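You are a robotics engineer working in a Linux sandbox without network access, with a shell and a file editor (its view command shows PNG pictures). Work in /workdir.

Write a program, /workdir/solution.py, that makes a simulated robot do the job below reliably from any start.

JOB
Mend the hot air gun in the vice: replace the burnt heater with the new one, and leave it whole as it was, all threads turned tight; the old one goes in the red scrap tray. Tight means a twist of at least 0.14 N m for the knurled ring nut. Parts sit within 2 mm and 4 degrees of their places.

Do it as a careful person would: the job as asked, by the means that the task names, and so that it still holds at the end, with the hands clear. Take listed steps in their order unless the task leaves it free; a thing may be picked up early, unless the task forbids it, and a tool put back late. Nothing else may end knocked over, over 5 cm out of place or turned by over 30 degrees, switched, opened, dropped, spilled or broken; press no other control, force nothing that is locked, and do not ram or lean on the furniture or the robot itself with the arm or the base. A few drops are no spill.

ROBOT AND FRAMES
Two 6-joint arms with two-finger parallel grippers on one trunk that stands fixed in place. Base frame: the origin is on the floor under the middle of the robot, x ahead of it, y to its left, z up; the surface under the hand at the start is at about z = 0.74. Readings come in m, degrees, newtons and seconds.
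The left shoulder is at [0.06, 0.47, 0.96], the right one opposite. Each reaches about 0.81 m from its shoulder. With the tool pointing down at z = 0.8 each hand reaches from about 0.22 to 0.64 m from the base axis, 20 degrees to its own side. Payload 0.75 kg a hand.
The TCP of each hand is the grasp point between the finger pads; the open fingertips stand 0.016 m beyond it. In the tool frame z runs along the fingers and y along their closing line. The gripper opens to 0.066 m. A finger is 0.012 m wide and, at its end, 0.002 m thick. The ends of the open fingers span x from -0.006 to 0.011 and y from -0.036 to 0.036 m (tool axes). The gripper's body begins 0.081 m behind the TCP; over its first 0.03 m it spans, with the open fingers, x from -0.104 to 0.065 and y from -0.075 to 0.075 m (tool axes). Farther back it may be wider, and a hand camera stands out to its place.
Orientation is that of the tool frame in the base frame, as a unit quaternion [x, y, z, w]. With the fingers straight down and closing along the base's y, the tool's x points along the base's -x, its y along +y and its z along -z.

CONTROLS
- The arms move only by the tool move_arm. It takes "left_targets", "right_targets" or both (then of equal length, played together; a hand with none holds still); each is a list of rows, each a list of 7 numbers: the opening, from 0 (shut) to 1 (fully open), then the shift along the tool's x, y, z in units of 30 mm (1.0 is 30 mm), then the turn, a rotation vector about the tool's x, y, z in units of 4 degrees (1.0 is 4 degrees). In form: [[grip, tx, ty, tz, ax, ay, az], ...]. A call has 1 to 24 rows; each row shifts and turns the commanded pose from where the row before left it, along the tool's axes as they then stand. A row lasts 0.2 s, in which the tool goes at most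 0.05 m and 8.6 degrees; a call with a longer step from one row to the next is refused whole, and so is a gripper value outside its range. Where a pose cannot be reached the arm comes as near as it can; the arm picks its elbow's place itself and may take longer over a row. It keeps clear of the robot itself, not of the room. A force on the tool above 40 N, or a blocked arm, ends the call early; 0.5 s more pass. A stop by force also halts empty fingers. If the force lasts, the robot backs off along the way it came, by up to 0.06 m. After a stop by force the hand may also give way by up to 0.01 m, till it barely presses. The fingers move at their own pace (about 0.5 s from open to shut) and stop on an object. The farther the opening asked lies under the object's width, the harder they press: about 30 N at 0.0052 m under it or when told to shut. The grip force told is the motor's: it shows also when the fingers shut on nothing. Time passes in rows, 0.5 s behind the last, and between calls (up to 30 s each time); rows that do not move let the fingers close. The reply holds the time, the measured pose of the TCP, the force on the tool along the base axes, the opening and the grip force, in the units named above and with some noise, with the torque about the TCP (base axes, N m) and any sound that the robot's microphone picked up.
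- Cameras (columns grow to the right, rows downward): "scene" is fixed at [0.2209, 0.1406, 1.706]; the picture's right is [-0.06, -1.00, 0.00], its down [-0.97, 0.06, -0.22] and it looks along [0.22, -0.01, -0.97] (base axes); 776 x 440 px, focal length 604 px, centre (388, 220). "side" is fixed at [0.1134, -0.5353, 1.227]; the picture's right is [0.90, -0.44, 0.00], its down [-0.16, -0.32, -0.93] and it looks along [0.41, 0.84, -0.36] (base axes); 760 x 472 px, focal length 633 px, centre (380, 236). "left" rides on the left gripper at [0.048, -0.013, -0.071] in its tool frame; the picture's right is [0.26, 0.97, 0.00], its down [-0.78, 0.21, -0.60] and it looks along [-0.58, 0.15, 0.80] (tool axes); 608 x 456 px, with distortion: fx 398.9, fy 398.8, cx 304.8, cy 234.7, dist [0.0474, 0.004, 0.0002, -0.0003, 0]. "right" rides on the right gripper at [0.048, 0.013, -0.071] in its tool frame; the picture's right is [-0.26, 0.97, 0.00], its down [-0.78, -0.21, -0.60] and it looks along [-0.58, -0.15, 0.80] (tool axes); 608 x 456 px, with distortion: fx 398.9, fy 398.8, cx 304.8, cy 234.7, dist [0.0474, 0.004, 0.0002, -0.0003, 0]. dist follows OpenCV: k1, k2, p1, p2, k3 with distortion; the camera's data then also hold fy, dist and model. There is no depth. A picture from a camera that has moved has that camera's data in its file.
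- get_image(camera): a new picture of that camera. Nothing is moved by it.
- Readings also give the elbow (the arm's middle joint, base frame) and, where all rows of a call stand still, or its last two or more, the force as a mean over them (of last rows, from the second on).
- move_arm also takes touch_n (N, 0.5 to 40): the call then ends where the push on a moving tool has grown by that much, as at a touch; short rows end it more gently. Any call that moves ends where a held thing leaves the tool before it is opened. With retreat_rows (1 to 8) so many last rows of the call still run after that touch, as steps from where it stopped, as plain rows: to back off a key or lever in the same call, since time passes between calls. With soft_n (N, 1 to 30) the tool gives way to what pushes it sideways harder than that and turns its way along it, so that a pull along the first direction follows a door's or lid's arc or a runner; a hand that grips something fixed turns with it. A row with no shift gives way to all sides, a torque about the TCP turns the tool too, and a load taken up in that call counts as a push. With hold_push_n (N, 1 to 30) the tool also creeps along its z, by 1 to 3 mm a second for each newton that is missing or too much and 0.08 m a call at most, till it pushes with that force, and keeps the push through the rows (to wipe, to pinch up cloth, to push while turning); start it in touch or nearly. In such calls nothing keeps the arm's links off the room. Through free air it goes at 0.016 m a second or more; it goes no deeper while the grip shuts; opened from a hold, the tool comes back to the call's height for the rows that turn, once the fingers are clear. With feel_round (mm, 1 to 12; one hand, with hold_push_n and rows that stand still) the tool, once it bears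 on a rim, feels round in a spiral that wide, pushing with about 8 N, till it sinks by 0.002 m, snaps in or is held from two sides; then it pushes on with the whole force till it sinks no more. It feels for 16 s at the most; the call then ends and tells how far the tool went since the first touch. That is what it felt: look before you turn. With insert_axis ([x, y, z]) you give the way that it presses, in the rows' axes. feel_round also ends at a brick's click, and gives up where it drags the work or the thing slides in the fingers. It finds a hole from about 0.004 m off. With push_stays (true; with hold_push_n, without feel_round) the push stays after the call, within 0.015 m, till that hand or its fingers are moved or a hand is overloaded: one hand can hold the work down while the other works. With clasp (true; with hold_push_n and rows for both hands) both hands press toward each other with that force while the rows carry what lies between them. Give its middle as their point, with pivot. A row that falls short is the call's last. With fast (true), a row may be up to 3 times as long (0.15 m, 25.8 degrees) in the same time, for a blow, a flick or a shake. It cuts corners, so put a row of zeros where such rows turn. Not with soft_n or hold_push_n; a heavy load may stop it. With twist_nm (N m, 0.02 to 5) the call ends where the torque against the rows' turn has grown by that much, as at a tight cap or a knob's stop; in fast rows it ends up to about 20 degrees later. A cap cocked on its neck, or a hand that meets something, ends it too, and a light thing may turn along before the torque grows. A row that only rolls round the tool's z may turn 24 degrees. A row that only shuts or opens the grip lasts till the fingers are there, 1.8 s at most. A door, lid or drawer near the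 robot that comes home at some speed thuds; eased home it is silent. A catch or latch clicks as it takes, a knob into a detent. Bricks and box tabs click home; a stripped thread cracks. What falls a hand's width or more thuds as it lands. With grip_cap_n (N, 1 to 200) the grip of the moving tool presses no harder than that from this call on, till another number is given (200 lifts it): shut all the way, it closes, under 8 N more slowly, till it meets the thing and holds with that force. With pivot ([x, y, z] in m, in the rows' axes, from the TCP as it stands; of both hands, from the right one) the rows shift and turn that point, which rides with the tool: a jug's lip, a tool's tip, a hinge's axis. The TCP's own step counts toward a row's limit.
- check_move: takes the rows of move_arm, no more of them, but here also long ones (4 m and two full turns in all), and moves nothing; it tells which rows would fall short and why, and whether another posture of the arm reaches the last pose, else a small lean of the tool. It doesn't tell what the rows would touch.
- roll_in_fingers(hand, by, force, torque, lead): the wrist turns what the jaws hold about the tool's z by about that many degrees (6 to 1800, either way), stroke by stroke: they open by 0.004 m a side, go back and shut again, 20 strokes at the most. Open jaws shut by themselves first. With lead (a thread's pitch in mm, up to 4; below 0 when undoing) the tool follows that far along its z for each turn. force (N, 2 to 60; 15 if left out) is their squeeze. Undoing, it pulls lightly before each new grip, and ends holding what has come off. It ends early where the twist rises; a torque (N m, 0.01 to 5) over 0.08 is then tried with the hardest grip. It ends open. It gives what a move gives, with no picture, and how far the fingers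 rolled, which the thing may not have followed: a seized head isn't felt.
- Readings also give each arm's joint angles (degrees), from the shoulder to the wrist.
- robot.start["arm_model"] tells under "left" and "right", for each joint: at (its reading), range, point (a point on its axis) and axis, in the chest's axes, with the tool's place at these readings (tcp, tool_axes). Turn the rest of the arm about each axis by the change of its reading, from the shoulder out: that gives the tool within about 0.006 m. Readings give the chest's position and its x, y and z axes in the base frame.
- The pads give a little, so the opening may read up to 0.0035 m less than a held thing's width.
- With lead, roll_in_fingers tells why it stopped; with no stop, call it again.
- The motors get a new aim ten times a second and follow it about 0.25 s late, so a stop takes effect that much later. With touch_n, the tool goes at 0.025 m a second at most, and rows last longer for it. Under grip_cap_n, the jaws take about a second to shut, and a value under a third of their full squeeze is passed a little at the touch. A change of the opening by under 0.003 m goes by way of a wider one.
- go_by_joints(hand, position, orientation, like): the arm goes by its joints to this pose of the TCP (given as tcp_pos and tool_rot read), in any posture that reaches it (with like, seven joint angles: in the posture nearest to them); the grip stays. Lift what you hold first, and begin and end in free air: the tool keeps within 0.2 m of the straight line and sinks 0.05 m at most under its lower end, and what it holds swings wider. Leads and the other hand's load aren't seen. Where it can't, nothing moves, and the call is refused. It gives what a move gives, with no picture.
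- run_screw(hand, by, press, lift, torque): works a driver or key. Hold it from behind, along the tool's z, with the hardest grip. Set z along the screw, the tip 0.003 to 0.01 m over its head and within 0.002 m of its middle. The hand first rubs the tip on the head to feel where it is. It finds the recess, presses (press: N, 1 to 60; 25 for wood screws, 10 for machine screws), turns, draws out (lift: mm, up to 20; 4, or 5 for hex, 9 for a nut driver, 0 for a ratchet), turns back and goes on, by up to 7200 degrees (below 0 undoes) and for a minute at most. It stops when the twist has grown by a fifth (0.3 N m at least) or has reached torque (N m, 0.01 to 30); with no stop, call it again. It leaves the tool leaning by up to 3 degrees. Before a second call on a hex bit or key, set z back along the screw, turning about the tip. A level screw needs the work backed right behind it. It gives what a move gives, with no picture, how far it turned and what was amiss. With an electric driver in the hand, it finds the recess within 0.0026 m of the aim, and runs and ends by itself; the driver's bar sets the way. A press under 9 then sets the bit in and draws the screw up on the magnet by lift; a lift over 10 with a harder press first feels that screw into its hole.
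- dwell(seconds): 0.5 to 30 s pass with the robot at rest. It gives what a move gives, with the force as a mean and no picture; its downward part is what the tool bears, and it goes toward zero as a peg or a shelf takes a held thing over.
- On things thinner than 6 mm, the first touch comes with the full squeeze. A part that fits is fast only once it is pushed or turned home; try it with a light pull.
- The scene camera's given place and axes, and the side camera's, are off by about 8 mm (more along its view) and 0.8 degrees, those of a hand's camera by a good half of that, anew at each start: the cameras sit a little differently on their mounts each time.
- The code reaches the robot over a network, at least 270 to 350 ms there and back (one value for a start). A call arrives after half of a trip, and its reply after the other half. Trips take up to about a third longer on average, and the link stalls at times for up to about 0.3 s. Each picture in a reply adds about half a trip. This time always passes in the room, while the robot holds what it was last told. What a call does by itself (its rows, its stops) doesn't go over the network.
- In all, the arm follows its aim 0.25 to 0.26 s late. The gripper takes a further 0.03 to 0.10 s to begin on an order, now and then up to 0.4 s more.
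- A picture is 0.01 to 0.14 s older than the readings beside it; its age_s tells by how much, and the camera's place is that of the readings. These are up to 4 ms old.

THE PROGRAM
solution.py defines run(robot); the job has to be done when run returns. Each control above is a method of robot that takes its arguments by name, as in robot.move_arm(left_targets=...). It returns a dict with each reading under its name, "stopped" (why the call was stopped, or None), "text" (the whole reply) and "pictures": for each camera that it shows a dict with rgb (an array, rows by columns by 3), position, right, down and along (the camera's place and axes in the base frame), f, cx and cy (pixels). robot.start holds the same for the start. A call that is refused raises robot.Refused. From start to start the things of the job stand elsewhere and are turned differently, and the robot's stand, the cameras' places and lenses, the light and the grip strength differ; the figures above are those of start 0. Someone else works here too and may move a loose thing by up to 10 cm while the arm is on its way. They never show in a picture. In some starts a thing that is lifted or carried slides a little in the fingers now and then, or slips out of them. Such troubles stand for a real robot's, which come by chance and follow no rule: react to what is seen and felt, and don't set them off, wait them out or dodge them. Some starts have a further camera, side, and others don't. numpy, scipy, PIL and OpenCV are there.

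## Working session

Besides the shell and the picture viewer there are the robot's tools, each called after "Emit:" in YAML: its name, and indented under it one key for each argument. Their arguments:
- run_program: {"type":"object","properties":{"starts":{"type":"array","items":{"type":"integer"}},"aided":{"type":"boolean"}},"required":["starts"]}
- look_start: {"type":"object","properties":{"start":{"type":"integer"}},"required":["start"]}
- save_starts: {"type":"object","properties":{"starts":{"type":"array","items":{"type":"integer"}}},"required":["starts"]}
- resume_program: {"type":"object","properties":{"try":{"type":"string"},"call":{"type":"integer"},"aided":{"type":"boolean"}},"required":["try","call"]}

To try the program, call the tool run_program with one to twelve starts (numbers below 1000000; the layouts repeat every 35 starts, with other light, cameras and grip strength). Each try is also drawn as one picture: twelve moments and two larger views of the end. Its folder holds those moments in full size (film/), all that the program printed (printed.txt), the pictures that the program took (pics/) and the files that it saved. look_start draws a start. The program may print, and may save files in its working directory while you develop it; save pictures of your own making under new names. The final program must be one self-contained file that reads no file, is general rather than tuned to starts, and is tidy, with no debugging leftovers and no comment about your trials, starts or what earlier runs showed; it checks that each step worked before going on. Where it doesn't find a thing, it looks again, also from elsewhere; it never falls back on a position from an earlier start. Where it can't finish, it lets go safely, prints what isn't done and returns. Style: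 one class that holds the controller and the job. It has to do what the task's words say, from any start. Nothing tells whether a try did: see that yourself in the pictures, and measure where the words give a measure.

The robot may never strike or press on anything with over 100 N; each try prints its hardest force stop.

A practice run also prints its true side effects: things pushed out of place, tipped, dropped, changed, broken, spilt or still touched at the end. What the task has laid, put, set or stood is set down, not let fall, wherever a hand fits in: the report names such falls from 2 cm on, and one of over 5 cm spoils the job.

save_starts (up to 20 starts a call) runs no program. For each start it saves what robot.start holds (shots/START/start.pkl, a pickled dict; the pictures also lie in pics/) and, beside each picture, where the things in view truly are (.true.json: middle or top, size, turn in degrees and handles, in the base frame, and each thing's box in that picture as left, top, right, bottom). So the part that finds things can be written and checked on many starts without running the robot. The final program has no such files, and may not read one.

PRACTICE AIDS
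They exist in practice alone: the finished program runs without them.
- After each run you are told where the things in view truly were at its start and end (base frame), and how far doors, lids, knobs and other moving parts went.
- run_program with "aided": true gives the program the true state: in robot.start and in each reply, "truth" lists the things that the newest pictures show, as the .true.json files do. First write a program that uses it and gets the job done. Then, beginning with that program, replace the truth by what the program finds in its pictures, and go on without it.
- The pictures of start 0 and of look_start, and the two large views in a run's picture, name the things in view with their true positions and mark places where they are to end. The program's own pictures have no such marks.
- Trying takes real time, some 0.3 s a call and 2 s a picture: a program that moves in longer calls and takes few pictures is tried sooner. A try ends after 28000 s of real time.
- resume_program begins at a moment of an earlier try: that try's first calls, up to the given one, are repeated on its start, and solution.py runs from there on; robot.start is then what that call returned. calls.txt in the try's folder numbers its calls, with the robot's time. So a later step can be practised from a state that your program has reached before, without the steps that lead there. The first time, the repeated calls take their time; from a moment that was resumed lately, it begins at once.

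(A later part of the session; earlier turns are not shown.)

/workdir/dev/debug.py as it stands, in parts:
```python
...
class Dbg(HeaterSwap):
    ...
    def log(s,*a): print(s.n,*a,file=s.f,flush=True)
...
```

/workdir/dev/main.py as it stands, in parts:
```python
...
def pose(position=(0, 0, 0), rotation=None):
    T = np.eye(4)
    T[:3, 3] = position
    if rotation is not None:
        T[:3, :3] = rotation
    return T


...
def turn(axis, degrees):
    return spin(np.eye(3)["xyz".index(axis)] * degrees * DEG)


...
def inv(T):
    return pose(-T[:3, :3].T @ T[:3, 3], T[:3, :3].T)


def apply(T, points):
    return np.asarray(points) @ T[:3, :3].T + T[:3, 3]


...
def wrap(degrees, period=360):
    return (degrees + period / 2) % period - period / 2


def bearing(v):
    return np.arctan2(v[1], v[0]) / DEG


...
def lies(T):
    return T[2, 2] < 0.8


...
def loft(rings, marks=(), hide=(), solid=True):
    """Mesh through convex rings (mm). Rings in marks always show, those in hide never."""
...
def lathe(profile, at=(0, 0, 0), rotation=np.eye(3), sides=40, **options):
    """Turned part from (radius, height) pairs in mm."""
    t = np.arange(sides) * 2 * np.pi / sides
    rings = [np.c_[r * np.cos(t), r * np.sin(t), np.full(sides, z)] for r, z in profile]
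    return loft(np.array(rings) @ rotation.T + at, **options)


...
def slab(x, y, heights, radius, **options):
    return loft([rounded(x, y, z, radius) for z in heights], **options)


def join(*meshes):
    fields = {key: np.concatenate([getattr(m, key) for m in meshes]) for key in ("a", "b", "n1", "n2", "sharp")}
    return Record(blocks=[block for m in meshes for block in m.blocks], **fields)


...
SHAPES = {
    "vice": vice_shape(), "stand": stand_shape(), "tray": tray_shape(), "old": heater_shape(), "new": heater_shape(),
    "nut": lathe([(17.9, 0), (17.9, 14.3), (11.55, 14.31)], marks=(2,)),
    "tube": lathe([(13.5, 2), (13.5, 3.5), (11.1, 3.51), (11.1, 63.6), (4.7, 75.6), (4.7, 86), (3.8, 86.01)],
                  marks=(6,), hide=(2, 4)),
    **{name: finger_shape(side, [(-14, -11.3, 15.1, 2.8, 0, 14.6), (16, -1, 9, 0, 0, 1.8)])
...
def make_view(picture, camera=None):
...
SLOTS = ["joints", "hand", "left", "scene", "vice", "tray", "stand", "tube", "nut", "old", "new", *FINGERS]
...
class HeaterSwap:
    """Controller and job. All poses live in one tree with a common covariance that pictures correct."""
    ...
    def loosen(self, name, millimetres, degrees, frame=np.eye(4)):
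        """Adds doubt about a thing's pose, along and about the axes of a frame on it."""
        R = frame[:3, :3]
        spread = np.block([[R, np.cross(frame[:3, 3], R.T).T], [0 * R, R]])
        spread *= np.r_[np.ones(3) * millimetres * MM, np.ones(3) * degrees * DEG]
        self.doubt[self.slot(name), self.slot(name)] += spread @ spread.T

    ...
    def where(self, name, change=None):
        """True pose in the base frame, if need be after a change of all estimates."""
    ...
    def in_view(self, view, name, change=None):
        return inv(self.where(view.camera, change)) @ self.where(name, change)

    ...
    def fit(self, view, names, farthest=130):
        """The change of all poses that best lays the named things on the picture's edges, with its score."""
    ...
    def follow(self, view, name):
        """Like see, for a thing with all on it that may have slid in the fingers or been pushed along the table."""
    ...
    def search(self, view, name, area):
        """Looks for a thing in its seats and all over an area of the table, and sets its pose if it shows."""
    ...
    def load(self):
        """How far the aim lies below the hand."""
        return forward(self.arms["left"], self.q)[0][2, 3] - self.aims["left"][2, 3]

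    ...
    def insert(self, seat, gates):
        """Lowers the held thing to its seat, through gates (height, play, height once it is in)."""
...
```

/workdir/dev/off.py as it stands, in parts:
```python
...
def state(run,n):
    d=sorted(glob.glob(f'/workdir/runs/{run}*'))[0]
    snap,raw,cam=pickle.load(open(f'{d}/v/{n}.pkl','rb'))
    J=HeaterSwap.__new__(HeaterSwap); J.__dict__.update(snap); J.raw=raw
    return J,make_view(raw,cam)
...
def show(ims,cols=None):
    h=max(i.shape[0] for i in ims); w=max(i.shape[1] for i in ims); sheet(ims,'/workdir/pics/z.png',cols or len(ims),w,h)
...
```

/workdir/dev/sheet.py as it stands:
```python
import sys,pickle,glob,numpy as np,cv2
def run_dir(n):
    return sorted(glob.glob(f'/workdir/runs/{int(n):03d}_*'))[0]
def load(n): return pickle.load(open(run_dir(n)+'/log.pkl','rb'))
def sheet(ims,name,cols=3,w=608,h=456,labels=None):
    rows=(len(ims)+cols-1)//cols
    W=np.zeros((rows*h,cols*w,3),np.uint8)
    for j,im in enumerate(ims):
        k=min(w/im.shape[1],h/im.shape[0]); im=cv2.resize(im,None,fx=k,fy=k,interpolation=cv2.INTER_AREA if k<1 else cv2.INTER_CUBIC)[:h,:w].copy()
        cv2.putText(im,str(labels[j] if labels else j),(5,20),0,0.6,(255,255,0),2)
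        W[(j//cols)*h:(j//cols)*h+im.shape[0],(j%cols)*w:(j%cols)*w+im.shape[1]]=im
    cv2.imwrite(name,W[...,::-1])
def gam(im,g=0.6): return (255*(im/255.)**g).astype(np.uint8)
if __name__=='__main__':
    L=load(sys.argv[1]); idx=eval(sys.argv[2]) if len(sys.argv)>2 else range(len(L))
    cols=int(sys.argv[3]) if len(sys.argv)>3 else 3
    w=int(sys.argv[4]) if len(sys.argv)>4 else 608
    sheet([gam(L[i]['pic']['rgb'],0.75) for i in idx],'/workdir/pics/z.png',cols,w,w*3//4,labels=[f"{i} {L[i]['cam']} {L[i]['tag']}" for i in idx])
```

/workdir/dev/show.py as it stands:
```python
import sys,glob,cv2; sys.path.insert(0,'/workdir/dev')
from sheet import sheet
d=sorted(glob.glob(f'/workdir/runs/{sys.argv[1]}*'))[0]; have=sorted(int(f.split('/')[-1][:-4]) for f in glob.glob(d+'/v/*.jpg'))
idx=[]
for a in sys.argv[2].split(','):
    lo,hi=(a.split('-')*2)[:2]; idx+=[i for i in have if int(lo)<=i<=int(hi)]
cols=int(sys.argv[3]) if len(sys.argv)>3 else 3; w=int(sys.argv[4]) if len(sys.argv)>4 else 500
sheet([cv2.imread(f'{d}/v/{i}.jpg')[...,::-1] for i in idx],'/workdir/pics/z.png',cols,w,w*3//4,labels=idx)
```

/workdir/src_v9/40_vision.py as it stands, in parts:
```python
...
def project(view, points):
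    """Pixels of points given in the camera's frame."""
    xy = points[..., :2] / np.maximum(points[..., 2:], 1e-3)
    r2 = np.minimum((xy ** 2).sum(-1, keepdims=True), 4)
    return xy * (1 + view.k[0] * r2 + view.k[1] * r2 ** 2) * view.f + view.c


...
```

```bash
cd /workdir; sed -n '/===== fit_new t 396/,$p' runs/046_start5/log.txt | sed 's/  */ /g' | cut -c1-170 | head -75;  sed -n '/INJECT/,$p' runs/046_start12/log.txt | sed 's/  */ /g' | cut -c1-150 | head -22
```

```text
167 ===== fit_new t 396.8
168 go [399.8 165.2 806.5] h-186 t0 err [1.0 0.1 -0.8] 0.2 4s F [3.0 -3.0 0.3]
169 fol OK 0.77/0.77 n257 s0 new:0.78 D[-0.0 0.3 -0.2 -0.9 0.7 -3.0] new[0.2 3.1 -0.2]y-84 t90.4/91 
169 see OK 0.77 n256 s0 new:0.78 D[-0.0 0.3 -0.2 -0.9 0.7 -3.0][0.0 -0.1 -0.7] new[0.2 3.1 -0.2]y-79 t90.4/91 
171 go [331.9 157.9 797.9] h-186 t32 err [-0.9 1.1 -0.3] 0.4 4s F [-1.2 1.3 0.5]
172 fol OK 0.78/0.77 n280 s0 new:0.79 D[-0.0 0.3 -0.2 -1.0 0.6 -3.0] new[0.2 3.1 -0.2]y59 t90.4/91 
175 nudge [-0.8 1.9 -0.6] -> [0.5 0.5 0.2] aimz -0.0 F [-2.6 2.8 1.1] 
175 go [346.8 156.5 774.2] h-186 t32 err [0.5 0.5 0.2] 0.4 8s F [-2.6 2.8 1.1]
176 go [358.5 155.3 755.7] h-186 t32 err [0.0 -2.1 1.0] 0.2 3s F [-0.3 1.3 1.8]
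177 fol OK 0.76/0.76 n409 s1 new:0.77 D[-0.2 0.2 -0.2 -0.7 0.3 -3.3] new[0.3 3.1 -0.2]y76 t90.5/91 
178 nudge [-0.2 -2.1 0.6] -> [0.4 -1.1 0.6] aimz -1.2 F [-0.2 -0.5 -0.4] 
179 nudge [0.4 -1.1 0.6] -> [0.1 -0.5 0.2] aimz -1.2 F [1.6 -2.0 1.8] 
179 go [358.6 155.3 755.6] h-186 t32 err [0.1 -0.5 0.2] 0.2 7s F [1.6 -2.0 1.8]
180 grip 0.0162 23.7
181 go [358.7 155.1 785.7] h-186 t32 err [-0.1 1.1 -0.0] 0.4 4s F [-0.4 -0.5 1.1]
182 fol OK 0.76/0.75 n367 s0 new:0.77 D[-0.2 0.2 -0.2 -0.7 0.3 -3.3] new[0.3 2.5 -0.1]y46 t91.5/91 H[-35.7 0.1 -30.1]
183 go [358.2 156.0 917.1] h-186 t33 err [-1.1 0.3 1.1] 0.1 4s F [-1.9 2.4 -0.7]
185 go [497.8 157.8 917.1] h2 t59 err [-0.0 -1.3 -2.6] 0.5 9s F [0.2 -0.2 1.3]
186 fol OK 0.63/0.73/0.73/0.73/0.72/0.72/0.72 WIDE n360 s1 new:0.74 D[-0.2 0.2 -0.2 -0.7 0.3 -3.3] new[-0.2 3.8 -1.8]y-8 t0.8/1 H[-36.1 -0.0 -30.0]
186 fol FAIL 0.00 n0 s0 D[-0.2 0.2 -0.2 -0.7 0.3 -3.3] 
187 go [497.8 158.1 902.4] h-1 t59 err [-1.5 0.6 -2.8] 0.4 5s F [-1.1 1.0 -0.4]
188 fol OK 0.71/0.72 n363 s0 new:0.72 D[-0.2 0.2 -0.2 -0.7 0.3 -3.3] new[0.1 4.1 -2.3]y-7 t0.3/1 H[-36.1 0.0 -30.1]
188 fol OK 0.62 n107 s1 vice:0.64 D[-0.3 0.1 -0.3 -1.1 0.3 -2.5] 
189 nudge [-0.8 0.3 0.0] -> [0.8 -1.1 1.4] aimz -3.1 F [-2.0 0.4 2.8] rel[1.1 -1.6 116.0]
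190 fol OK 0.72/0.72 n363 s0 new:0.73 D[-0.3 0.1 -0.3 -1.1 0.3 -2.5] new[0.6 4.1 -0.2]y-6 t0.8/1 H[-36.0 0.0 -30.1]
190 fol OK 0.60 n86 s0 vice:0.63 D[-0.4 0.1 -0.3 -1.0 0.1 -2.6] 
191 nudge [0.8 -0.9 -0.0] -> [-0.3 0.2 -2.7] aimz -5.1 F [0.4 -0.8 2.0] rel[-0.1 -0.2 112.7]
192 fol OK 0.72/0.72 n363 s0 new:0.73 D[-0.4 0.1 -0.3 -1.0 0.1 -2.6] new[1.8 4.7 -0.6]y-7 t0.6/2 H[-36.0 0.0 -30.1]
192 fol OK 0.53 n168 s3 vice:0.55 D[-0.1 0.3 -0.2 -1.6 0.7 -2.4] 
193 nudge [-1.5 -0.4 -0.1] -> [-1.2 1.8 -5.6] aimz -2.6 F [-5.2 4.1 2.1] rel[-1.5 2.2 106.8]
194 fol OK 0.70/0.70 n362 s0 new:0.71 D[-0.1 0.3 -0.2 -1.6 0.7 -2.4] new[0.6 3.1 -0.3]y-7 t0.5/1 H[-36.0 0.0 -30.1]
194 fol OK 0.50 n196 s2 vice:0.52 D[0.1 0.4 -0.1 -1.9 1.1 -2.1] 
195 nudge [-1.7 2.0 0.0] -> [-0.3 0.9 -0.4] aimz -1.1 F [-5.0 4.8 2.1] rel[-0.4 1.1 106.0]
196 fol OK 0.70/0.70 n361 s0 new:0.71 D[0.1 0.4 -0.1 -1.9 1.1 -2.1] new[-0.3 3.0 -0.9]y-8 t0.2/0 H[-36.0 0.0 -30.1]
196 fol OK 0.53 n198 s0 vice:0.54 D[0.1 0.4 -0.1 -2.0 1.2 -2.1] 
197 nudge [-0.5 0.8 0.0] -> [0.7 -0.0 1.4] aimz -1.5 F [-3.8 6.6 1.7] rel[0.4 -0.0 107.3]
198 fol OK 0.72/0.72 n361 s0 new:0.72 D[0.1 0.4 -0.1 -2.0 1.2 -2.1] new[-0.3 3.3 -0.9]y-8 t0.5/0 H[-36.0 0.0 -30.1]
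198 fol OK 0.53 n209 s0 vice:0.54 D[0.1 0.4 -0.1 -2.0 1.2 -2.0] 
199 fol OK 0.72/0.72 n361 s0 new:0.73 D[0.1 0.4 -0.1 -2.0 1.2 -2.0] new[-0.2 2.9 -0.5]y-8 t0.4/0 H[-36.0 0.0 -30.1]
199 fol OK 0.51 n210 s0 vice:0.52 D[0.2 0.5 -0.1 -2.0 1.3 -2.0] 
200 nudge [1.7 -0.3 0.0] -> [0.5 -0.3 -0.8] aimz -3.5 F [1.0 -0.2 2.7] rel[-0.6 -0.5 106.6]
201 fol OK 0.70/0.70 n360 s0 new:0.71 D[0.2 0.5 -0.1 -2.0 1.3 -2.0] new[0.1 2.8 -0.7]y-8 t0.3/1 H[-36.0 0.0 -30.1]
201 fol OK 0.51 n204 s0 vice:0.52 D[0.2 0.5 -0.2 -2.0 1.4 -1.9] 
202 nudge [0.1 -0.3 0.0] -> [0.4 1.1 -1.2] aimz -4.9 F [-1.6 2.8 2.3] rel[-0.8 1.0 105.0]
203 fol OK 0.72/0.71 n344 s0 new:0.72 D[0.2 0.5 -0.2 -2.0 1.4 -1.9] new[0.2 3.4 -1.1]y-9 t0.2/0 H[-36.0 0.0 -30.1]
203 fol OK 0.52 n201 s0 vice:0.54 D[0.2 0.5 -0.2 -2.0 1.4 -2.0] 
204 nudge [0.2 1.3 0.0] -> [0.8 0.7 -0.6] aimz -7.1 F [-3.0 5.2 5.4] rel[-0.1 0.7 104.2]
205 fol OK 0.71/0.71 n342 s0 new:0.71 D[0.2 0.5 -0.2 -2.0 1.4 -2.0] new[-0.1 3.8 -0.8]y-9 t0.2/1 H[-36.0 0.0 -30.1]
205 fol OK 0.52 n207 s0 vice:0.53 D[0.2 0.5 -0.2 -1.9 1.4 -2.1] 
206 nudge [0.7 0.6 -0.0] -> [0.5 0.2 0.1] aimz -10.0 F [-1.6 5.7 7.1] rel[-0.1 0.4 104.3]
207 fol OK 0.71/0.72 n340 s0 new:0.72 D[0.2 0.5 -0.2 -1.9 1.4 -2.1] new[-0.5 3.5 -0.7]y-9 t0.5/1 H[-36.1 0.0 -30.1]
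207 fol OK 0.50 n204 s0 vice:0.51 D[0.2 0.5 -0.2 -1.9 1.4 -2.1] 
208 nudge [0.3 0.2 -0.1] -> [0.5 -0.1 -0.0] aimz -13.0 F [-0.6 1.1 8.8] rel[-0.2 0.1 104.1]
209 fol OK 0.71/0.72 n339 s0 new:0.72 D[0.2 0.5 -0.2 -1.9 1.4 -2.1] new[-0.4 3.3 -1.0]y-9 t0.5/1 H[-36.1 0.0 -30.1]
209 fol OK 0.49 n207 s0 vice:0.50 D[0.2 0.5 -0.2 -1.9 1.4 -2.1] 
210 nudge [0.4 0.0 -0.1] -> [0.4 -0.2 0.0] aimz -13.2 F [0.7 -0.1 8.6] rel[-0.2 0.0 104.1]
211 fol OK 0.70/0.71 n340 s0 new:0.71 D[0.2 0.5 -0.2 -1.9 1.4 -2.1] new[-0.5 3.1 -0.9]y-9 t0.6/1 H[-36.1 0.0 -30.1]
211 fol OK 0.49 n208 s0 vice:0.50 D[0.2 0.5 -0.2 -1.9 1.3 -2.2] 
212 nudge [0.3 -0.2 -0.1] -> [0.3 -0.4 -0.0] aimz -13.2 F [-0.6 3.3 8.1] rel[-0.3 -0.1 104.1]
213 fol OK 0.71/0.72 n340 s0 new:0.72 D[0.2 0.5 -0.2 -1.9 1.3 -2.2] new[0.4 3.0 -0.9]y-10 t0.7/1 H[-36.1 0.0 -30.1]
213 fol OK 0.50 n205 s0 vice:0.51 D[0.2 0.5 -0.1 -1.9 1.3 -2.2] 
214 nudge [0.2 -0.2 -0.1] -> [0.0 -0.2 0.1] aimz -13.3 F [-0.3 2.7 6.5] rel[-0.6 0.1 104.2]
215 fol OK 0.72/0.73 n341 s0 new:0.73 D[0.2 0.5 -0.1 -1.9 1.3 -2.2] new[0.4 3.2 -0.9]y-11 t0.7/1 H[-36.1 0.0 -30.1]
215 fol OK 0.48 n206 s0 vice:0.49 D[0.2 0.5 -0.1 -1.9 1.3 -2.2] 
216 nudge [0.0 0.0 0.0] -> [0.1 -0.1 0.3] aimz 1.4 F [2.0 -2.9 1.4] rel[-0.5 0.2 104.4]
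217 fol OK 0.72/0.72 n341 s0 new:0.73 D[0.2 0.5 -0.1 -1.9 1.3 -2.2] new[0.5 3.2 -0.6]y-11 t0.7/1 H[-36.1 0.0 -30.0]
217 fol OK 0.48 n204 s0 vice:0.49 D[0.2 0.5 -0.1 -1.8 1.3 -2.2] 
218 nudge [0.3 -0.1 -0.1] -> [0.2 0.2 0.1] aimz 2.3 F [1.3 1.9 1.2] rel[-0.8 0.5 104.3]
219 fol OK 0.71/0.72 n341 s0 new:0.72 D[0.2 0.5 -0.1 -1.8 1.3 -2.2] new[0.2 3.7 -0.7]y-10 t0.3/1 H[-36.1 0.0 -30.0]
219 fol OK 0.51 n204 s0 vice:0.52 D[0.2 0.5 -0.2 -1.8 1.3 -2.3] 
220 fol OK 0.72/0.72 n341 s0 new:0.72 D[0.2 0.5 -0.2 -1.8 1.3 -2.3] new[-0.8 3.6 -0.5]y-10 t0.3/1 H[-36.1 0.0 -30.0]
220 fol OK 0.51 n204 s0 vice:0.52 D[0.2 0.5 -0.2 -1.8 1.3 -2.3] 
221 nudge [0.1 0.3 -0.0] -> [0.3 0.0 0.2] aimz -0.9 F [-3.6 3.7 2.1] rel[-0.6 0.0 104.6]
222 fol OK 0.71/0.72 n340 s0 new:0.72 D[0.2 0.5 -0.2 -1.8 1.3 -2.3] new[-0.6 3.3 -0.4]y-10 t0.1/1 H[-36.1 0.0 -30.0]
222 fol OK 0.51 n204 s0 vice:0.52 D[0.2 0.5 -0.2 -1.8 1.3 -2.3] 
138 INJECT drop row 9 of 13
139 go [298.8 142.2 819.2] h-54 t0 err [1.6 -0.9 2.2] 0.4 4s F [2.2 -4.1 6.6]
140 fol FAIL 0.27/0.28/0.25/0.27/0.29/0.27/0.27 n288 s4 tube:0.30 nut:0.24 D[-1.3 0.4 -0.7 1.9 1.3 -2.7] tube[6.9 -3.5 31.0] t0.4/9 nut[11.1 -0.6 27.0
141 go [300.3 141.5 984.7] h-54 t0 err [-0.3 0.7 1.3] 0.3 6s F [1.5 -2.3 2.1]
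142 go [408.6 105.0 984.7] h-46 t0 err [0.2 -1.2 -1.5] 0.5 3s F [-4.8 4.9 -2.0]
143 fol FAIL 0.26/0.27/0.27/0.28/0.29/0.34/0.29 WIDE n240 s2 tube:0.44 nut:0.24 D[-1.3 0.4 -0.7 1.9 1.3 -2.7] tube[12.7 -2.5 30.9] t0.4/18 nut[24.4 -0
143 fol OK 0.47 n425 s0 vice:0.54 new:0.24 D[-1.3 0.6 -0.7 1.9 1.2 -2.4] new[1.9 1.9 -0.5]y-0 t0.2/0 
144 go [408.6 105.0 969.7] h-46 t0 err [0.1 -0.0 -1.3] 0.2 6s F [-6.5 6.1 -3.3]
145 fol FAIL 0.24/0.26/0.26/0.26/0.26/0.25/0.25 n284 s3 tube:0.26 nut:0.22 D[-1.3 0.6 -0.7 1.9 1.2 -2.4] tube[14.0 -4.2 29.2] t0.1/22 nut[29.0 -4.2 27
145 fol OK 0.45 n395 s0 vice:0.51 new:0.07 D[-1.3 0.6 -0.8 1.9 1.2 -2.5] new[1.9 1.9 -0.5]y-0 t0.2/0 
146 nudge [-0.2 -0.2 0.0] -> [0.4 -0.6 -2.7] aimz -1.0 F [1.3 -2.1 2.0] rel[0.5 -0.7 176.7]
147 fol FAIL 0.24/0.25/0.27/0.27/0.25/0.26/0.25 n273 s19 tube:0.32 nut:0.24 D[-1.3 0.6 -0.8 1.9 1.2 -2.5] tube[14.5 -4.5 29.3] t0.1/22 nut[29.6 -4.5 2
147 fol OK 0.45 n397 s0 vice:0.52 new:0.08 D[-1.2 0.6 -0.8 1.8 1.3 -2.4] new[1.9 1.9 -0.5]y-0 t0.2/0 
148 nudge [0.4 -0.3 0.0] -> [-0.1 0.5 -5.1] aimz 1.6 F [-0.1 0.3 -0.1] rel[-0.1 0.7 171.3]
149 fol FAIL 0.27/0.25/0.29/0.27/0.26/0.25/0.25 n279 s5 tube:0.28 nut:0.28 D[-1.2 0.6 -0.8 1.8 1.3 -2.4] tube[13.4 -4.5 30.0] t0.2/22 nut[29.3 -4.4 28
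149 fol OK 0.49 n375 s0 vice:0.54 new:0.04 D[-1.2 0.6 -0.8 1.8 1.3 -2.4] new[1.9 1.9 -0.5]y-0 t0.2/0 
150 fol FAIL 0.27/0.28/0.28/0.27/0.26/0.26/0.25 n283 s6 tube:0.29 nut:0.28 D[-1.2 0.6 -0.8 1.8 1.3 -2.4] tube[13.5 -4.4 29.8] t0.3/22 nut[28.5 -5.2 27
150 fol OK 0.49 n372 s0 vice:0.53 new:0.04 D[-1.2 0.6 -0.8 1.8 1.3 -2.4] new[1.9 1.9 -0.5]y-0 t0.2/0 
151 nudge [-0.4 0.7 -0.0] -> [0.4 0.5 0.1] aimz -0.9 F [-5.9 6.1 -2.0] rel[0.3 0.8 170.9]
152 fol FAIL 0.27/0.28/0.28/0.28/0.26/0.24/0.25 n278 s6 tube:0.27 nut:0.28 D[-1.2 0.6 -0.8 1.8 1.3 -2.4] tube[13.8 -4.5 29.5] t0.2/22 nut[28.8 -4.3 27
152 fol OK 0.48 n378 s0 vice:0.53 new:0.05 D[-1.2 0.6 -0.8 1.8 1.3 -2.4] new[1.9 1.9 -0.5]y-0 t0.2/0 
153 nudge [-0.0 0.6 -0.0] -> [1.1 -0.1 -1.9] aimz -1.7 F [1.6 -2.4 2.0] rel[1.4 -0.2 168.6]
```

```bash
cd /workdir; ls runs/046_start12/v | grep jpg | sort -n | sed -n '/^24/,/^27/p' | tr '\n' ' '; python3 dev/show.py 046_start12 "245-268" 4 400
```

```text
24.jpg 28.jpg 34.jpg 40.jpg 46.jpg 56.jpg 58.jpg 62.jpg 65.jpg 68.jpg 73.jpg 75.jpg 79.jpg 82.jpg 84.jpg 91.jpg 93.jpg 96.jpg 98.jpg 104.jpg 107.jpg 109.jpg 111.jpg 113.jpg 115.jpg 117.jpg 118.jpg 120.jpg 122.jpg 128.jpg 131.jpg 134.jpg 136.jpg 140.jpg 143.jpg 145.jpg 147.jpg 149.jpg 150.jpg 152.jpg 154.jpg 156.jpg 157.jpg 159.jpg 161.jpg 163.jpg 165.jpg 167.jpg 169.jpg 171.jpg 173.jpg 175.jpg 177.jpg 179.jpg 181.jpg 183.jpg 185.jpg 187.jpg 189.jpg 191.jpg 193.jpg 195.jpg 197.jpg 199.jpg 201.jpg 203.jpg 205.jpg 207.jpg 209.jpg 210.jpg 212.jpg 214.jpg 216.jpg 218.jpg 220.jpg 222.jpg 224.jpg 226.jpg 228.jpg 230.jpg 232.jpg 234.jpg 236.jpg 238.jpg 239.jpg 241.jpg 243.jpg 245.jpg 247.jpg 249.jpg 252.jpg 255.jpg 257.jpg 259.jpg 261.jpg 263.jpg 266.jpg 268.jpg 270.jpg 
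```

View /workdir/pics/z.png

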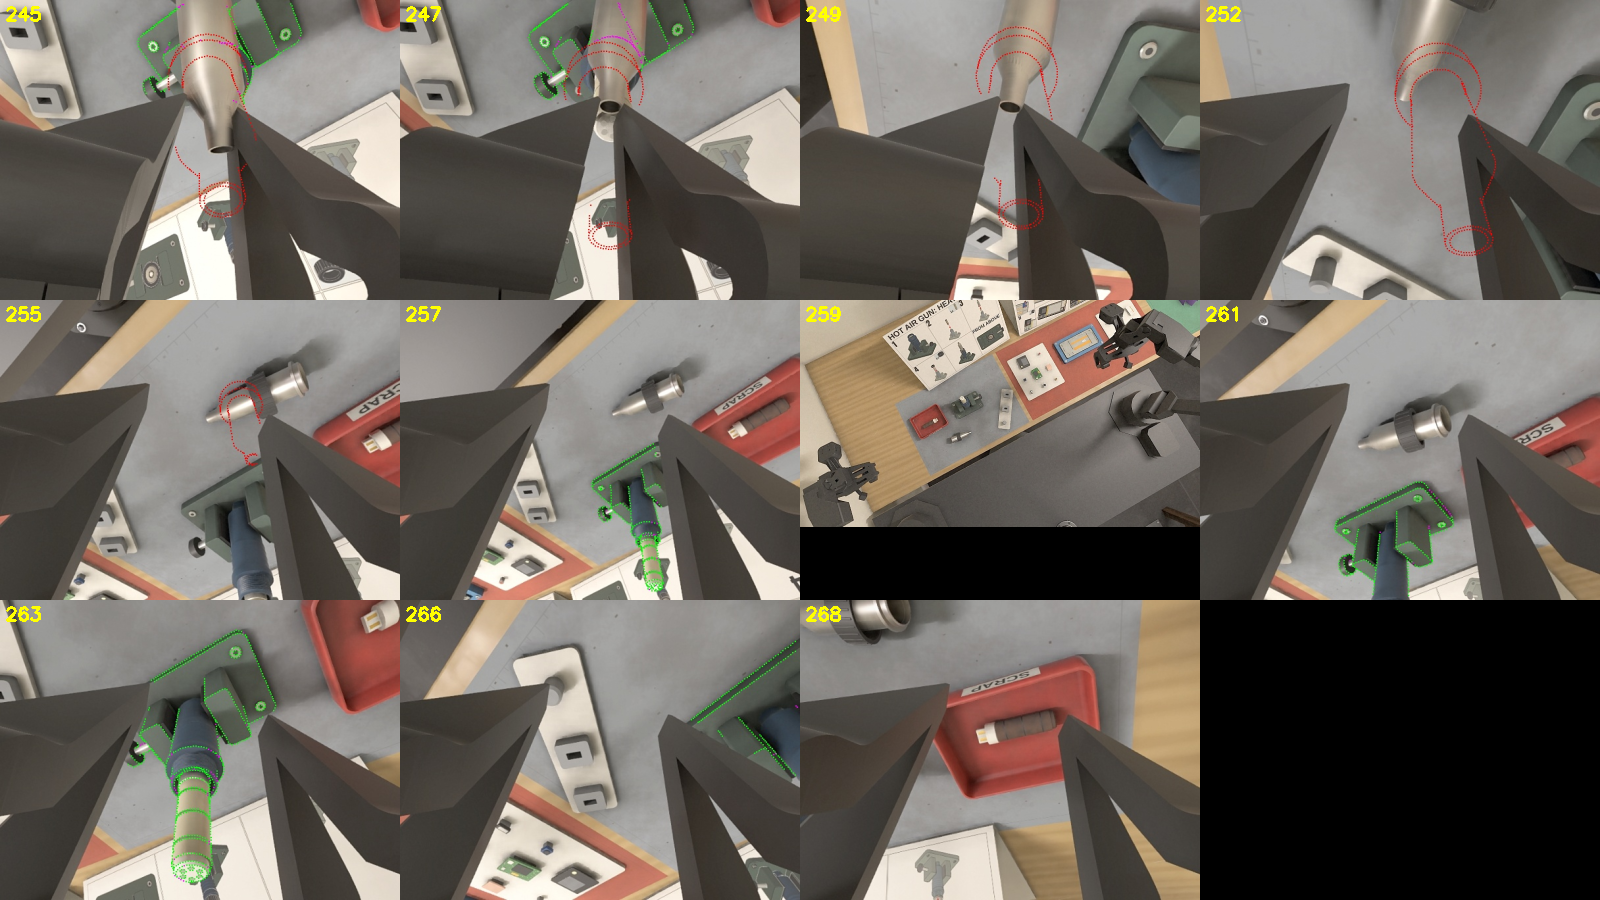

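```bash
cd /workdir; sed -n '/INJECT/,$p' runs/046_start20/log.txt | grep -vE "nudge" | sed 's/  */ /g' | cut -c1-150 | sed -n 1,14p; python3 - <<'E'
import re
L=open('/workdir/runs/046_start5/log.txt').read().split('\n')
out=[];y=None;e=None
for l in L:
    n=l.split(' ')[0]
    if not n.isdigit() or not 222<int(n)<490: continue
    m=re.search(r'new\[(.*?)\]y(-?\d+) t(\S+)',l)
    if m and 'H[' in l: e,y=m[1],m[2]
    m=re.search(r'aimz (\S+).*rel\[(.*)\]',l)
    if m: out.append(f'{n} y{y} e[{e}] a{m[1]} [{m[2]}]')
print('\n'.join(out[::4]))
E
python3 dev/show.py 046_start5 "177,182,186,190,199,300" 3 500
```

```text
110 INJECT drop row 2 of 9
111 TROUBLE fit_new the new heater has slipped 
113 go [386.0 -47.9 963.9] h-58 t16 err [1.5 -0.4 1.3] 0.2 3s F [-10.3 15.0 -4.4]
113 ===== find_lost t 262.8
115 go [308.2 -1.2 965.9] h-58 t0 err [1.0 -0.7 -0.1] 0.3 3s F [-4.3 8.3 -2.5]
116 fol OK 0.72 n271 s0 vice:0.73 D[0.6 0.7 -0.3 -2.4 0.2 1.2] 
116 search new False 
117 go [300.0 470.0 1000.0] h0 t0 err [-2.6 -0.3 -2.9] 0.9 7s F [-2.1 0.6 -1.7]
120 go [342.9 -28.7 872.4] h-58 t0 err [1.4 1.4 -2.2] 0.5 7s F [-4.6 7.3 -0.8]
121 fol OK 0.71 n143 s0 vice:0.73 D[0.6 0.6 -0.3 -2.5 0.3 1.1] 
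121 search new False 
122 go [349.8 14.9 872.4] h-55 t0 err [-0.5 -0.3 -0.6] 0.1 4s F [-5.8 9.3 -0.8]
123 fol OK 0.75 n243 s0 vice:0.76 D[0.6 0.7 -0.4 -2.5 0.2 1.2] 
123 search new False 
223 yNone e[None] a-3.9 [-0.4 -0.8 104.7]
231 y-10 e[0.2 3.0 -0.9] a1.4 [-0.4 -0.0 104.5]
239 y-10 e[-0.7 3.3 -0.9] a4.5 [-1.6 1.0 105.2]
248 y-10 e[-0.7 3.1 -0.8] a-3.4 [-1.1 -1.8 105.3]
256 y-11 e[-0.1 3.1 -0.5] a-13.1 [-0.7 1.1 104.3]
264 y-11 e[-0.4 4.0 -0.6] a1.6 [-0.9 1.0 104.3]
272 y-11 e[-0.2 3.4 -1.5] a4.8 [-1.0 0.4 105.1]
281 y-11 e[0.1 2.8 -0.6] a-2.7 [-0.5 -0.7 104.6]
289 y-10 e[0.5 4.0 -1.0] a-13.2 [-0.3 -0.6 104.1]
297 y-11 e[-0.8 3.7 -1.0] a2.3 [-0.7 0.9 104.5]
306 y-10 e[0.2 3.3 -0.8] a-9.6 [-0.7 0.8 104.4]
314 y-10 e[-0.1 3.5 -1.4] a2.5 [-1.3 1.5 105.2]
323 y-10 e[-0.3 3.0 -1.3] a0.4 [-0.3 -1.1 107.3]
331 y-22 e[0.3 3.8 -0.3] a-9.1 [-0.4 0.7 105.2]
340 y-24 e[0.1 3.5 -0.5] a-3.3 [-2.6 1.3 109.2]
348 y-26 e[-0.1 2.5 -0.3] a-11.8 [-2.0 1.4 105.7]
356 y-27 e[-0.5 2.7 -0.5] a1.4 [-2.8 2.3 105.9]
365 y-30 e[-0.6 2.8 -0.9] a-3.6 [0.1 2.0 106.6]
373 y-31 e[0.4 3.1 -0.5] a-13.3 [1.2 0.9 105.5]
381 y-32 e[0.2 2.7 -0.4] a-3.4 [-1.4 1.6 111.8]
389 y-32 e[-0.0 2.8 -0.9] a-2.7 [-1.3 1.6 110.8]
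398 y-35 e[0.1 3.1 -0.5] a-9.4 [-1.1 1.5 105.6]
406 y-34 e[-0.3 2.7 -0.6] a1.5 [0.1 2.0 105.8]
414 y-34 e[-0.2 2.5 -0.7] a5.1 [-1.1 2.8 105.9]
423 y-34 e[-0.4 3.0 -1.1] a-3.0 [-1.7 0.7 105.6]
431 y-35 e[-0.3 2.9 -0.9] a-13.5 [-0.3 1.2 105.7]
439 y-34 e[-0.2 3.5 -0.8] a1.7 [-0.7 1.8 105.3]
447 y-34 e[-0.6 3.5 -0.7] a-0.1 [-1.6 1.6 108.9]
456 y-34 e[-0.2 3.5 -1.1] a-5.3 [-0.8 0.4 105.6]
464 y-35 e[0.4 3.3 -0.6] a-13.3 [-0.3 0.8 105.4]
472 y-35 e[-0.3 3.3 -1.8] a3.7 [-0.3 1.1 105.1]
481 y-36 e[-0.2 2.6 -0.3] a1.0 [-0.9 1.4 108.0]
489 y-36 e[-0.2 3.2 -0.4] a-8.7 [-1.2 1.5 105.5]
```

View /workdir/pics/z.png

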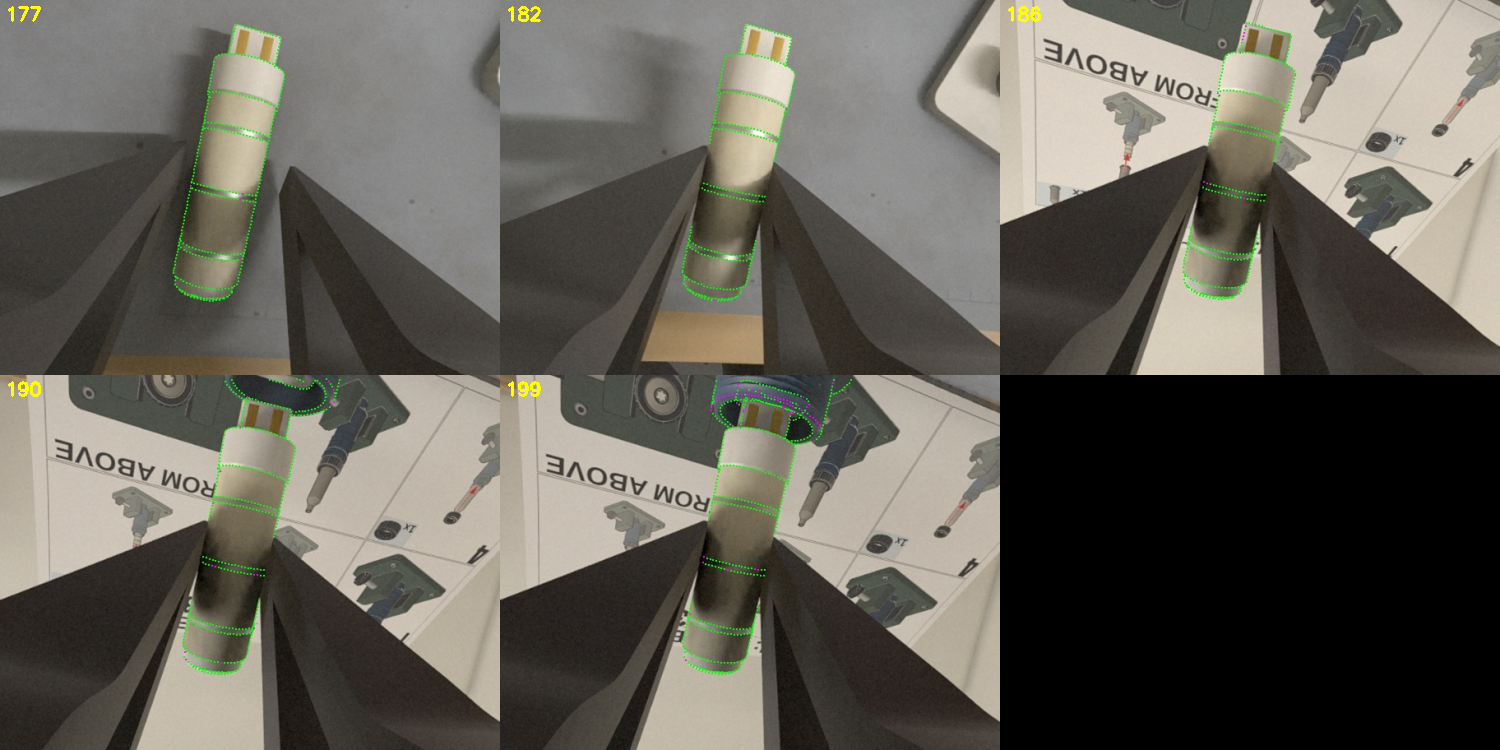

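```bash
cd /workdir; sed -n 1,53p src/20_mesh.py; sed -n '/^def edge_points/,/^def edge_normals/p' src/40_vision.py; cat > /tmp/t.py <<'E'
import sys; sys.path.insert(0,'/workdir/dev')
from off import *
ims=[]
for run,n in (('046_start5',188),('046_start5',177),('046_start5',114),('046_start5',139)):
    try: J,v=state(run,n)
    except Exception as e: print(n,e); continue
    T=J.in_view(v,'new')
    t=J.truth.get('new heater'); W=J.where('new')
    if not lies(W):
        err=wrap(bearing(W[:3,0])-90-t['yaw'],180); T=T@pose(rotation=turn('z',-err)); print(err)
    cam=apply(inv(T),np.zeros(3)); s=np.sign(cam[0]); print(n,cam*1000)
    ys,zs=np.meshgrid(np.arange(-8,8,.04),np.arange(-2,12,.04))
    P=np.stack([0*ys+2.6*s,ys,zs],-1).reshape(-1,3)*MM
    px=project(v,apply(T,P)).reshape(*ys.shape,2).astype(np.float32)
    im=cv2.remap(J.raw['rgb'],px[...,0],px[...,1],cv2.INTER_CUBIC)
    for y in range(-8,8): cv2.line(im,(int((y+8)/.04),0),(int((y+8)/.04),20 if y else 40),(0,0,255))
    for z in range(-2,12): cv2.line(im,(0,int((z+2)/.04)),(20 if z else 40,int((z+2)/.04)),(0,0,255))
    ims.append(im)
    row=(im[150:200,:,0].astype(float)-im[150:200,:,2]).mean(0); g=np.gradient(cv2.GaussianBlur(row[None],(0,0),3)[0])
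    from scipy.signal import find_peaks
    print([round(-8+i*.04,2) for i in find_peaks(abs(g),height=.5*abs(g).max())[0]])
show(ims)
E
python3 /tmp/t.py
```

```text
# ---------------------------------------------------------------- shapes

def loft(rings, marks=(), hide=(), solid=True):
    """Mesh through convex rings (mm). Rings in marks always show, those in hide never."""
    rings = np.asarray(rings, float) / 1000
    m, k = rings.shape[:2]
    nxt = np.roll(rings, -1, 1)
    side = unit(np.cross(nxt[1:] - rings[:-1], rings[1:] - nxt[:-1]))
    cap = unit(np.cross(rings[0], nxt[0]).sum(0))
    normals = np.concatenate([np.tile(-cap, (1, k, 1)), side, np.tile(cap, (1, k, 1))])
    n1 = np.concatenate([normals[:-1], np.roll(side, 1, 1)]).reshape(-1, 3)
    n2 = np.concatenate([normals[1:], side]).reshape(-1, 3)
    ring = np.repeat(np.r_[np.arange(m), np.full(m - 1, -1)], k)
    convex = np.r_[(np.cross(normals[:-1], normals[1:]) * (nxt - rings)).sum(-1).ravel() < 1e-9,
                   np.ones((m - 1) * k, bool)]
    sharp = ((n1 * n2).sum(1) < 0.5) & convex | np.isin(ring, marks)
    keep = ~np.isin(ring, hide)
    blocks = []
    for i in range(m - 1 if solid else 0):
        lo, hi = rings[i, 0] @ cap, rings[i + 1, 0] @ cap
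        if hi - lo > 1e-3:
            n = side[i, ::max(1, k // 20)]
            d = (n * rings[i, ::max(1, k // 20)]).sum(1)
            blocks.append(np.r_[np.c_[n, d - 4e-4], [[*cap, hi], [*-cap, -lo]]])
    return Record(a=np.concatenate([rings, rings[:-1]]).reshape(-1, 3)[keep],
                  b=np.concatenate([nxt, rings[1:]]).reshape(-1, 3)[keep],
                  n1=n1[keep], n2=n2[keep], sharp=sharp[keep], blocks=blocks)


def lathe(profile, at=(0, 0, 0), rotation=np.eye(3), sides=40, **options):
    """Turned part from (radius, height) pairs in mm."""
    t = np.arange(sides) * 2 * np.pi / sides
    rings = [np.c_[r * np.cos(t), r * np.sin(t), np.full(sides, z)] for r, z in profile]
    return loft(np.array(rings) @ rotation.T + at, **options)


def rounded(x, y, z, radius):
    """A level ring round the given ranges in mm, its corners rounded."""
    ring = []
    for i, (cx, cy) in enumerate([(x[1] - radius, y[1] - radius), (x[0] + radius, y[1] - radius),
                                  (x[0] + radius, y[0] + radius), (x[1] - radius, y[0] + radius)]):
        t = (i + np.linspace(0, 1, 5 if radius > 0.5 else 2)) * np.pi / 2
        ring += list(np.c_[cx + radius * np.cos(t), cy + radius * np.sin(t), np.full(len(t), z)])
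    return ring


def slab(x, y, heights, radius, **options):
    return loft([rounded(x, y, z, radius) for z in heights], **options)


def join(*meshes):
    fields = {key: np.concatenate([getattr(m, key) for m in meshes]) for key in ("a", "b", "n1", "n2", "sharp")}
    return Record(blocks=[block for m in meshes for block in m.blocks], **fields)
def edge_points(view, mesh, T, scene, spacing=4.0):
    """Visible edge points of a mesh at T (camera frame), with their edges' directions."""
    to_eye = inv(T)[:3, 3] - mesh.a
    front1, front2 = (mesh.n1 * to_eye).sum(1) > 0, (mesh.n2 * to_eye).sum(1) > 0
    outline = front1 != front2
    a, b = apply(T, mesh.a), apply(T, mesh.b)
    index = np.flatnonzero((outline | front1 & mesh.sharp) & (a[:, 2] > 0.01) & (b[:, 2] > 0.01))
    length = np.minimum(np.linalg.norm(project(view, a[index]) - project(view, b[index]), axis=1), 900)
    ends = np.cumsum(length)
    marks = np.arange(spacing / 2, ends[-1] if len(ends) else 0, spacing)
    j = np.searchsorted(ends, marks)
    edge, share = index[j], (1 - (ends[j] - marks) / length[j])[:, None]
    points = a[edge] + share * (b[edge] - a[edge])
    pixels = project(view, points)
    ok = ((pixels > 4) & (pixels < view.size - 5)).all(1)
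    ok[ok] = ~hidden(points[ok], scene)
    edge, share = edge[ok], share[ok]
    return Record(at=mesh.a[edge] + share * (mesh.b[edge] - mesh.a[edge]), edge=edge, share=share,
                  along=unit(mesh.b[edge] - mesh.a[edge]), outline=outline[edge])


def edge_normals(view, marks, T):
-8.078695550521076
188 [-84.9   4.7  32.6]
[np.float64(-7.2), np.float64(-4.2), np.float64(-1.84), np.float64(1.76), np.float64(4.16)]
177 [-85.3  -7.4  34. ]
[np.float64(-4.28), np.float64(-1.76), np.float64(1.8), np.float64(4.28)]
114 [-105.7  -25.9  -60. ]
[np.float64(-3.92), np.float64(-1.44), np.float64(2.0), np.float64(4.4)]
139 [Errno 2] No such file or directory: '/workdir/runs/046_start5/v/139.pkl'
```

View /workdir/pics/z.png

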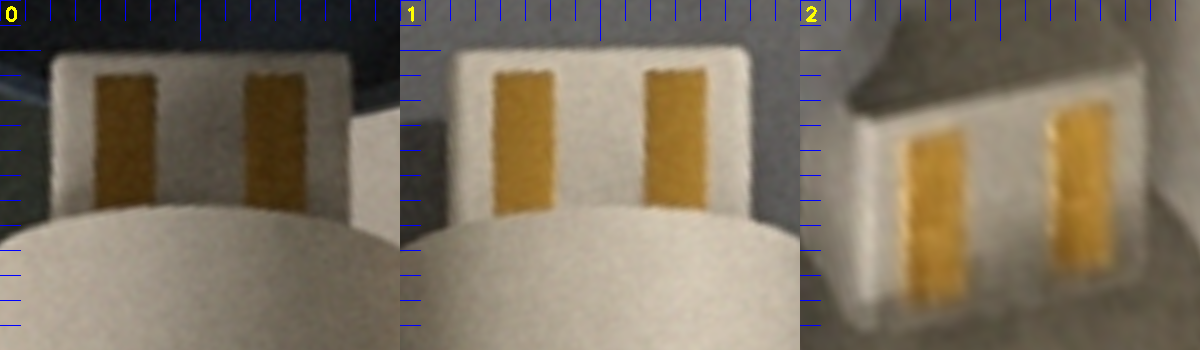

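```bash
cd /workdir; cat > /tmp/tw.py <<'E'
import sys,os; sys.path.insert(0,'/workdir/dev')
os.environ['OMP_NUM_THREADS']=os.environ['OPENBLAS_NUM_THREADS']='1'
from off import *
import main
from multiprocessing import Pool
def shape(tab,strips=None):
    studs = [lathe([(1.28, 66.59), (1.28, 66.6)], (4 * np.sin(a), 4 * np.cos(a), 0), sides=10, hide=(0,), solid=False) for a in np.arange(6) * np.pi / 3]
    wires = [lathe([(8.6, z), (8.6, z + 1.4)], marks=(0, 1), solid=False, hide=(-1,)) for z in (24.1, 39.1, 54.1)]
    x,y,r=tab
    st=[] if not strips else [loft([[(s*xx,yy+a,z) for a,z in ((-1.2,.9),(1.2,.9),(1.2,7.5),(-1.2,7.5))][::s] for xx in (strips-.01,strips)],hide=(0,-1),solid=False) for s in (1,-1) for yy in (-3,3)]
    return join(slab((-x,x), (-y,y), (0, 8.3), r, hide=(1,)), *studs, *wires,*st,
                lathe([(9, 8.3), (9, 16.9), (8.55, 16.91), (8.55, 62.7), (7.55, 62.71), (7.55, 65.6), (6.5, 66.5)], marks=(1, 5, 6), hide=(2, 4)))
V={'A':shape((2.6,5.6,.05)),'B':shape((2.9,5.9,1)),'C':shape((2.9,5.9,1),3.0),'D':shape((2.6,5.6,.05),2.8),'E':shape((2.8,5.8,.6),2.9)}
def items():
    out=[]
    for f in sorted(glob.glob('/workdir/runs/0[34]*/log.txt')):
        run=f.split('/')[-2]
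        ns=[int(l.split()[0]) for l in open(f) if re.search(r'fol OK.* new\[.*\]y-?\d+ t[\d.]+/[0-3] H',l)]
        ns=[n for n in ns if os.path.exists(f'/workdir/runs/{run}/v/{n}.pkl')]
        out+=[(run,n) for n in ns[1:8:3]]
    return out
def one(it):
    run,n=it
    try:
        snap,raw,cam=pickle.load(open(f'/workdir/runs/{run}/v/{n}.pkl','rb'))
        J=HeaterSwap.__new__(HeaterSwap); J.__dict__.update(snap); v=make_view(raw,cam)
        if len(J.doubt)!=6*len(SLOTS): return None
        t=J.truth['new heater']; J.follow(v,'new')
        err=lambda: wrap(bearing(J.where('new')[:3,0])-90-t['yaw'],180)
        P=J.things['new'].pose@pose(rotation=turn('z',-err())); J.things['new'].pose=P
        c=inv(J.in_view(v,'new'))[:3,3]; res={}
        J.loosen('new',.3,(.3,.3,8)); D=J.doubt
        for k,s in V.items():
            main.SHAPES['new']=s; r=[]
            for e in (-8,0,8):
                J.things['new'].pose=P@pose(rotation=turn('z',e)); f=J.fit(v,['new'])
                r.append(wrap(bearing(J.where('new',f.change)[:3,0])-90-t['yaw'],180))
            res[k]=r+[f.score]
        main.SHAPES['new']=V['A']
        return run,n,wrap(bearing(c),180),np.degrees(np.arctan2(c[2],np.hypot(*c[:2]))),res
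    except Exception as e: return None
if __name__=='__main__':
    its=items(); print(len(its))
    R=[r for r in Pool(os.cpu_count()).map(one,its) if r]; pickle.dump(R,open('/tmp/tw.pkl','wb')); print(len(R))
    for lo,hi in ((0,35),(35,50),(50,90)):
      for a,b in ((0,20),(20,91)):
        S=[r for r in R if lo<=r[3]<hi and a<=abs(r[2])<b]
        if S: print('elev',lo,hi,'az',a,b,len(S),{k:tuple(float(round(x,2)) for x in(np.sqrt(np.mean([np.square(r[4][k][:3]) for r in S])),np.mean([r[4][k][3] for r in S]))) for k in V})
E
nproc; time python3 /tmp/tw.py
```

```text
2
48
48
elev 0 35 az 0 20 3 {'A': (8.0, 0.72), 'B': (6.43, 0.73), 'C': (1.28, 0.73), 'D': (1.96, 0.72), 'E': (1.65, 0.73)}
elev 0 35 az 20 91 9 {'A': (5.77, 0.72), 'B': (5.47, 0.72), 'C': (4.23, 0.72), 'D': (4.15, 0.73), 'E': (4.15, 0.72)}
elev 50 90 az 0 20 12 {'A': (2.01, 0.72), 'B': (1.86, 0.72), 'C': (1.92, 0.72), 'D': (2.01, 0.72), 'E': (1.93, 0.72)}
elev 50 90 az 20 91 24 {'A': (0.82, 0.75), 'B': (0.75, 0.75), 'C': (0.77, 0.75), 'D': (0.85, 0.75), 'E': (0.79, 0.75)}
real	0m44.001s
user	1m22.254s
sys	0m0.523s
```

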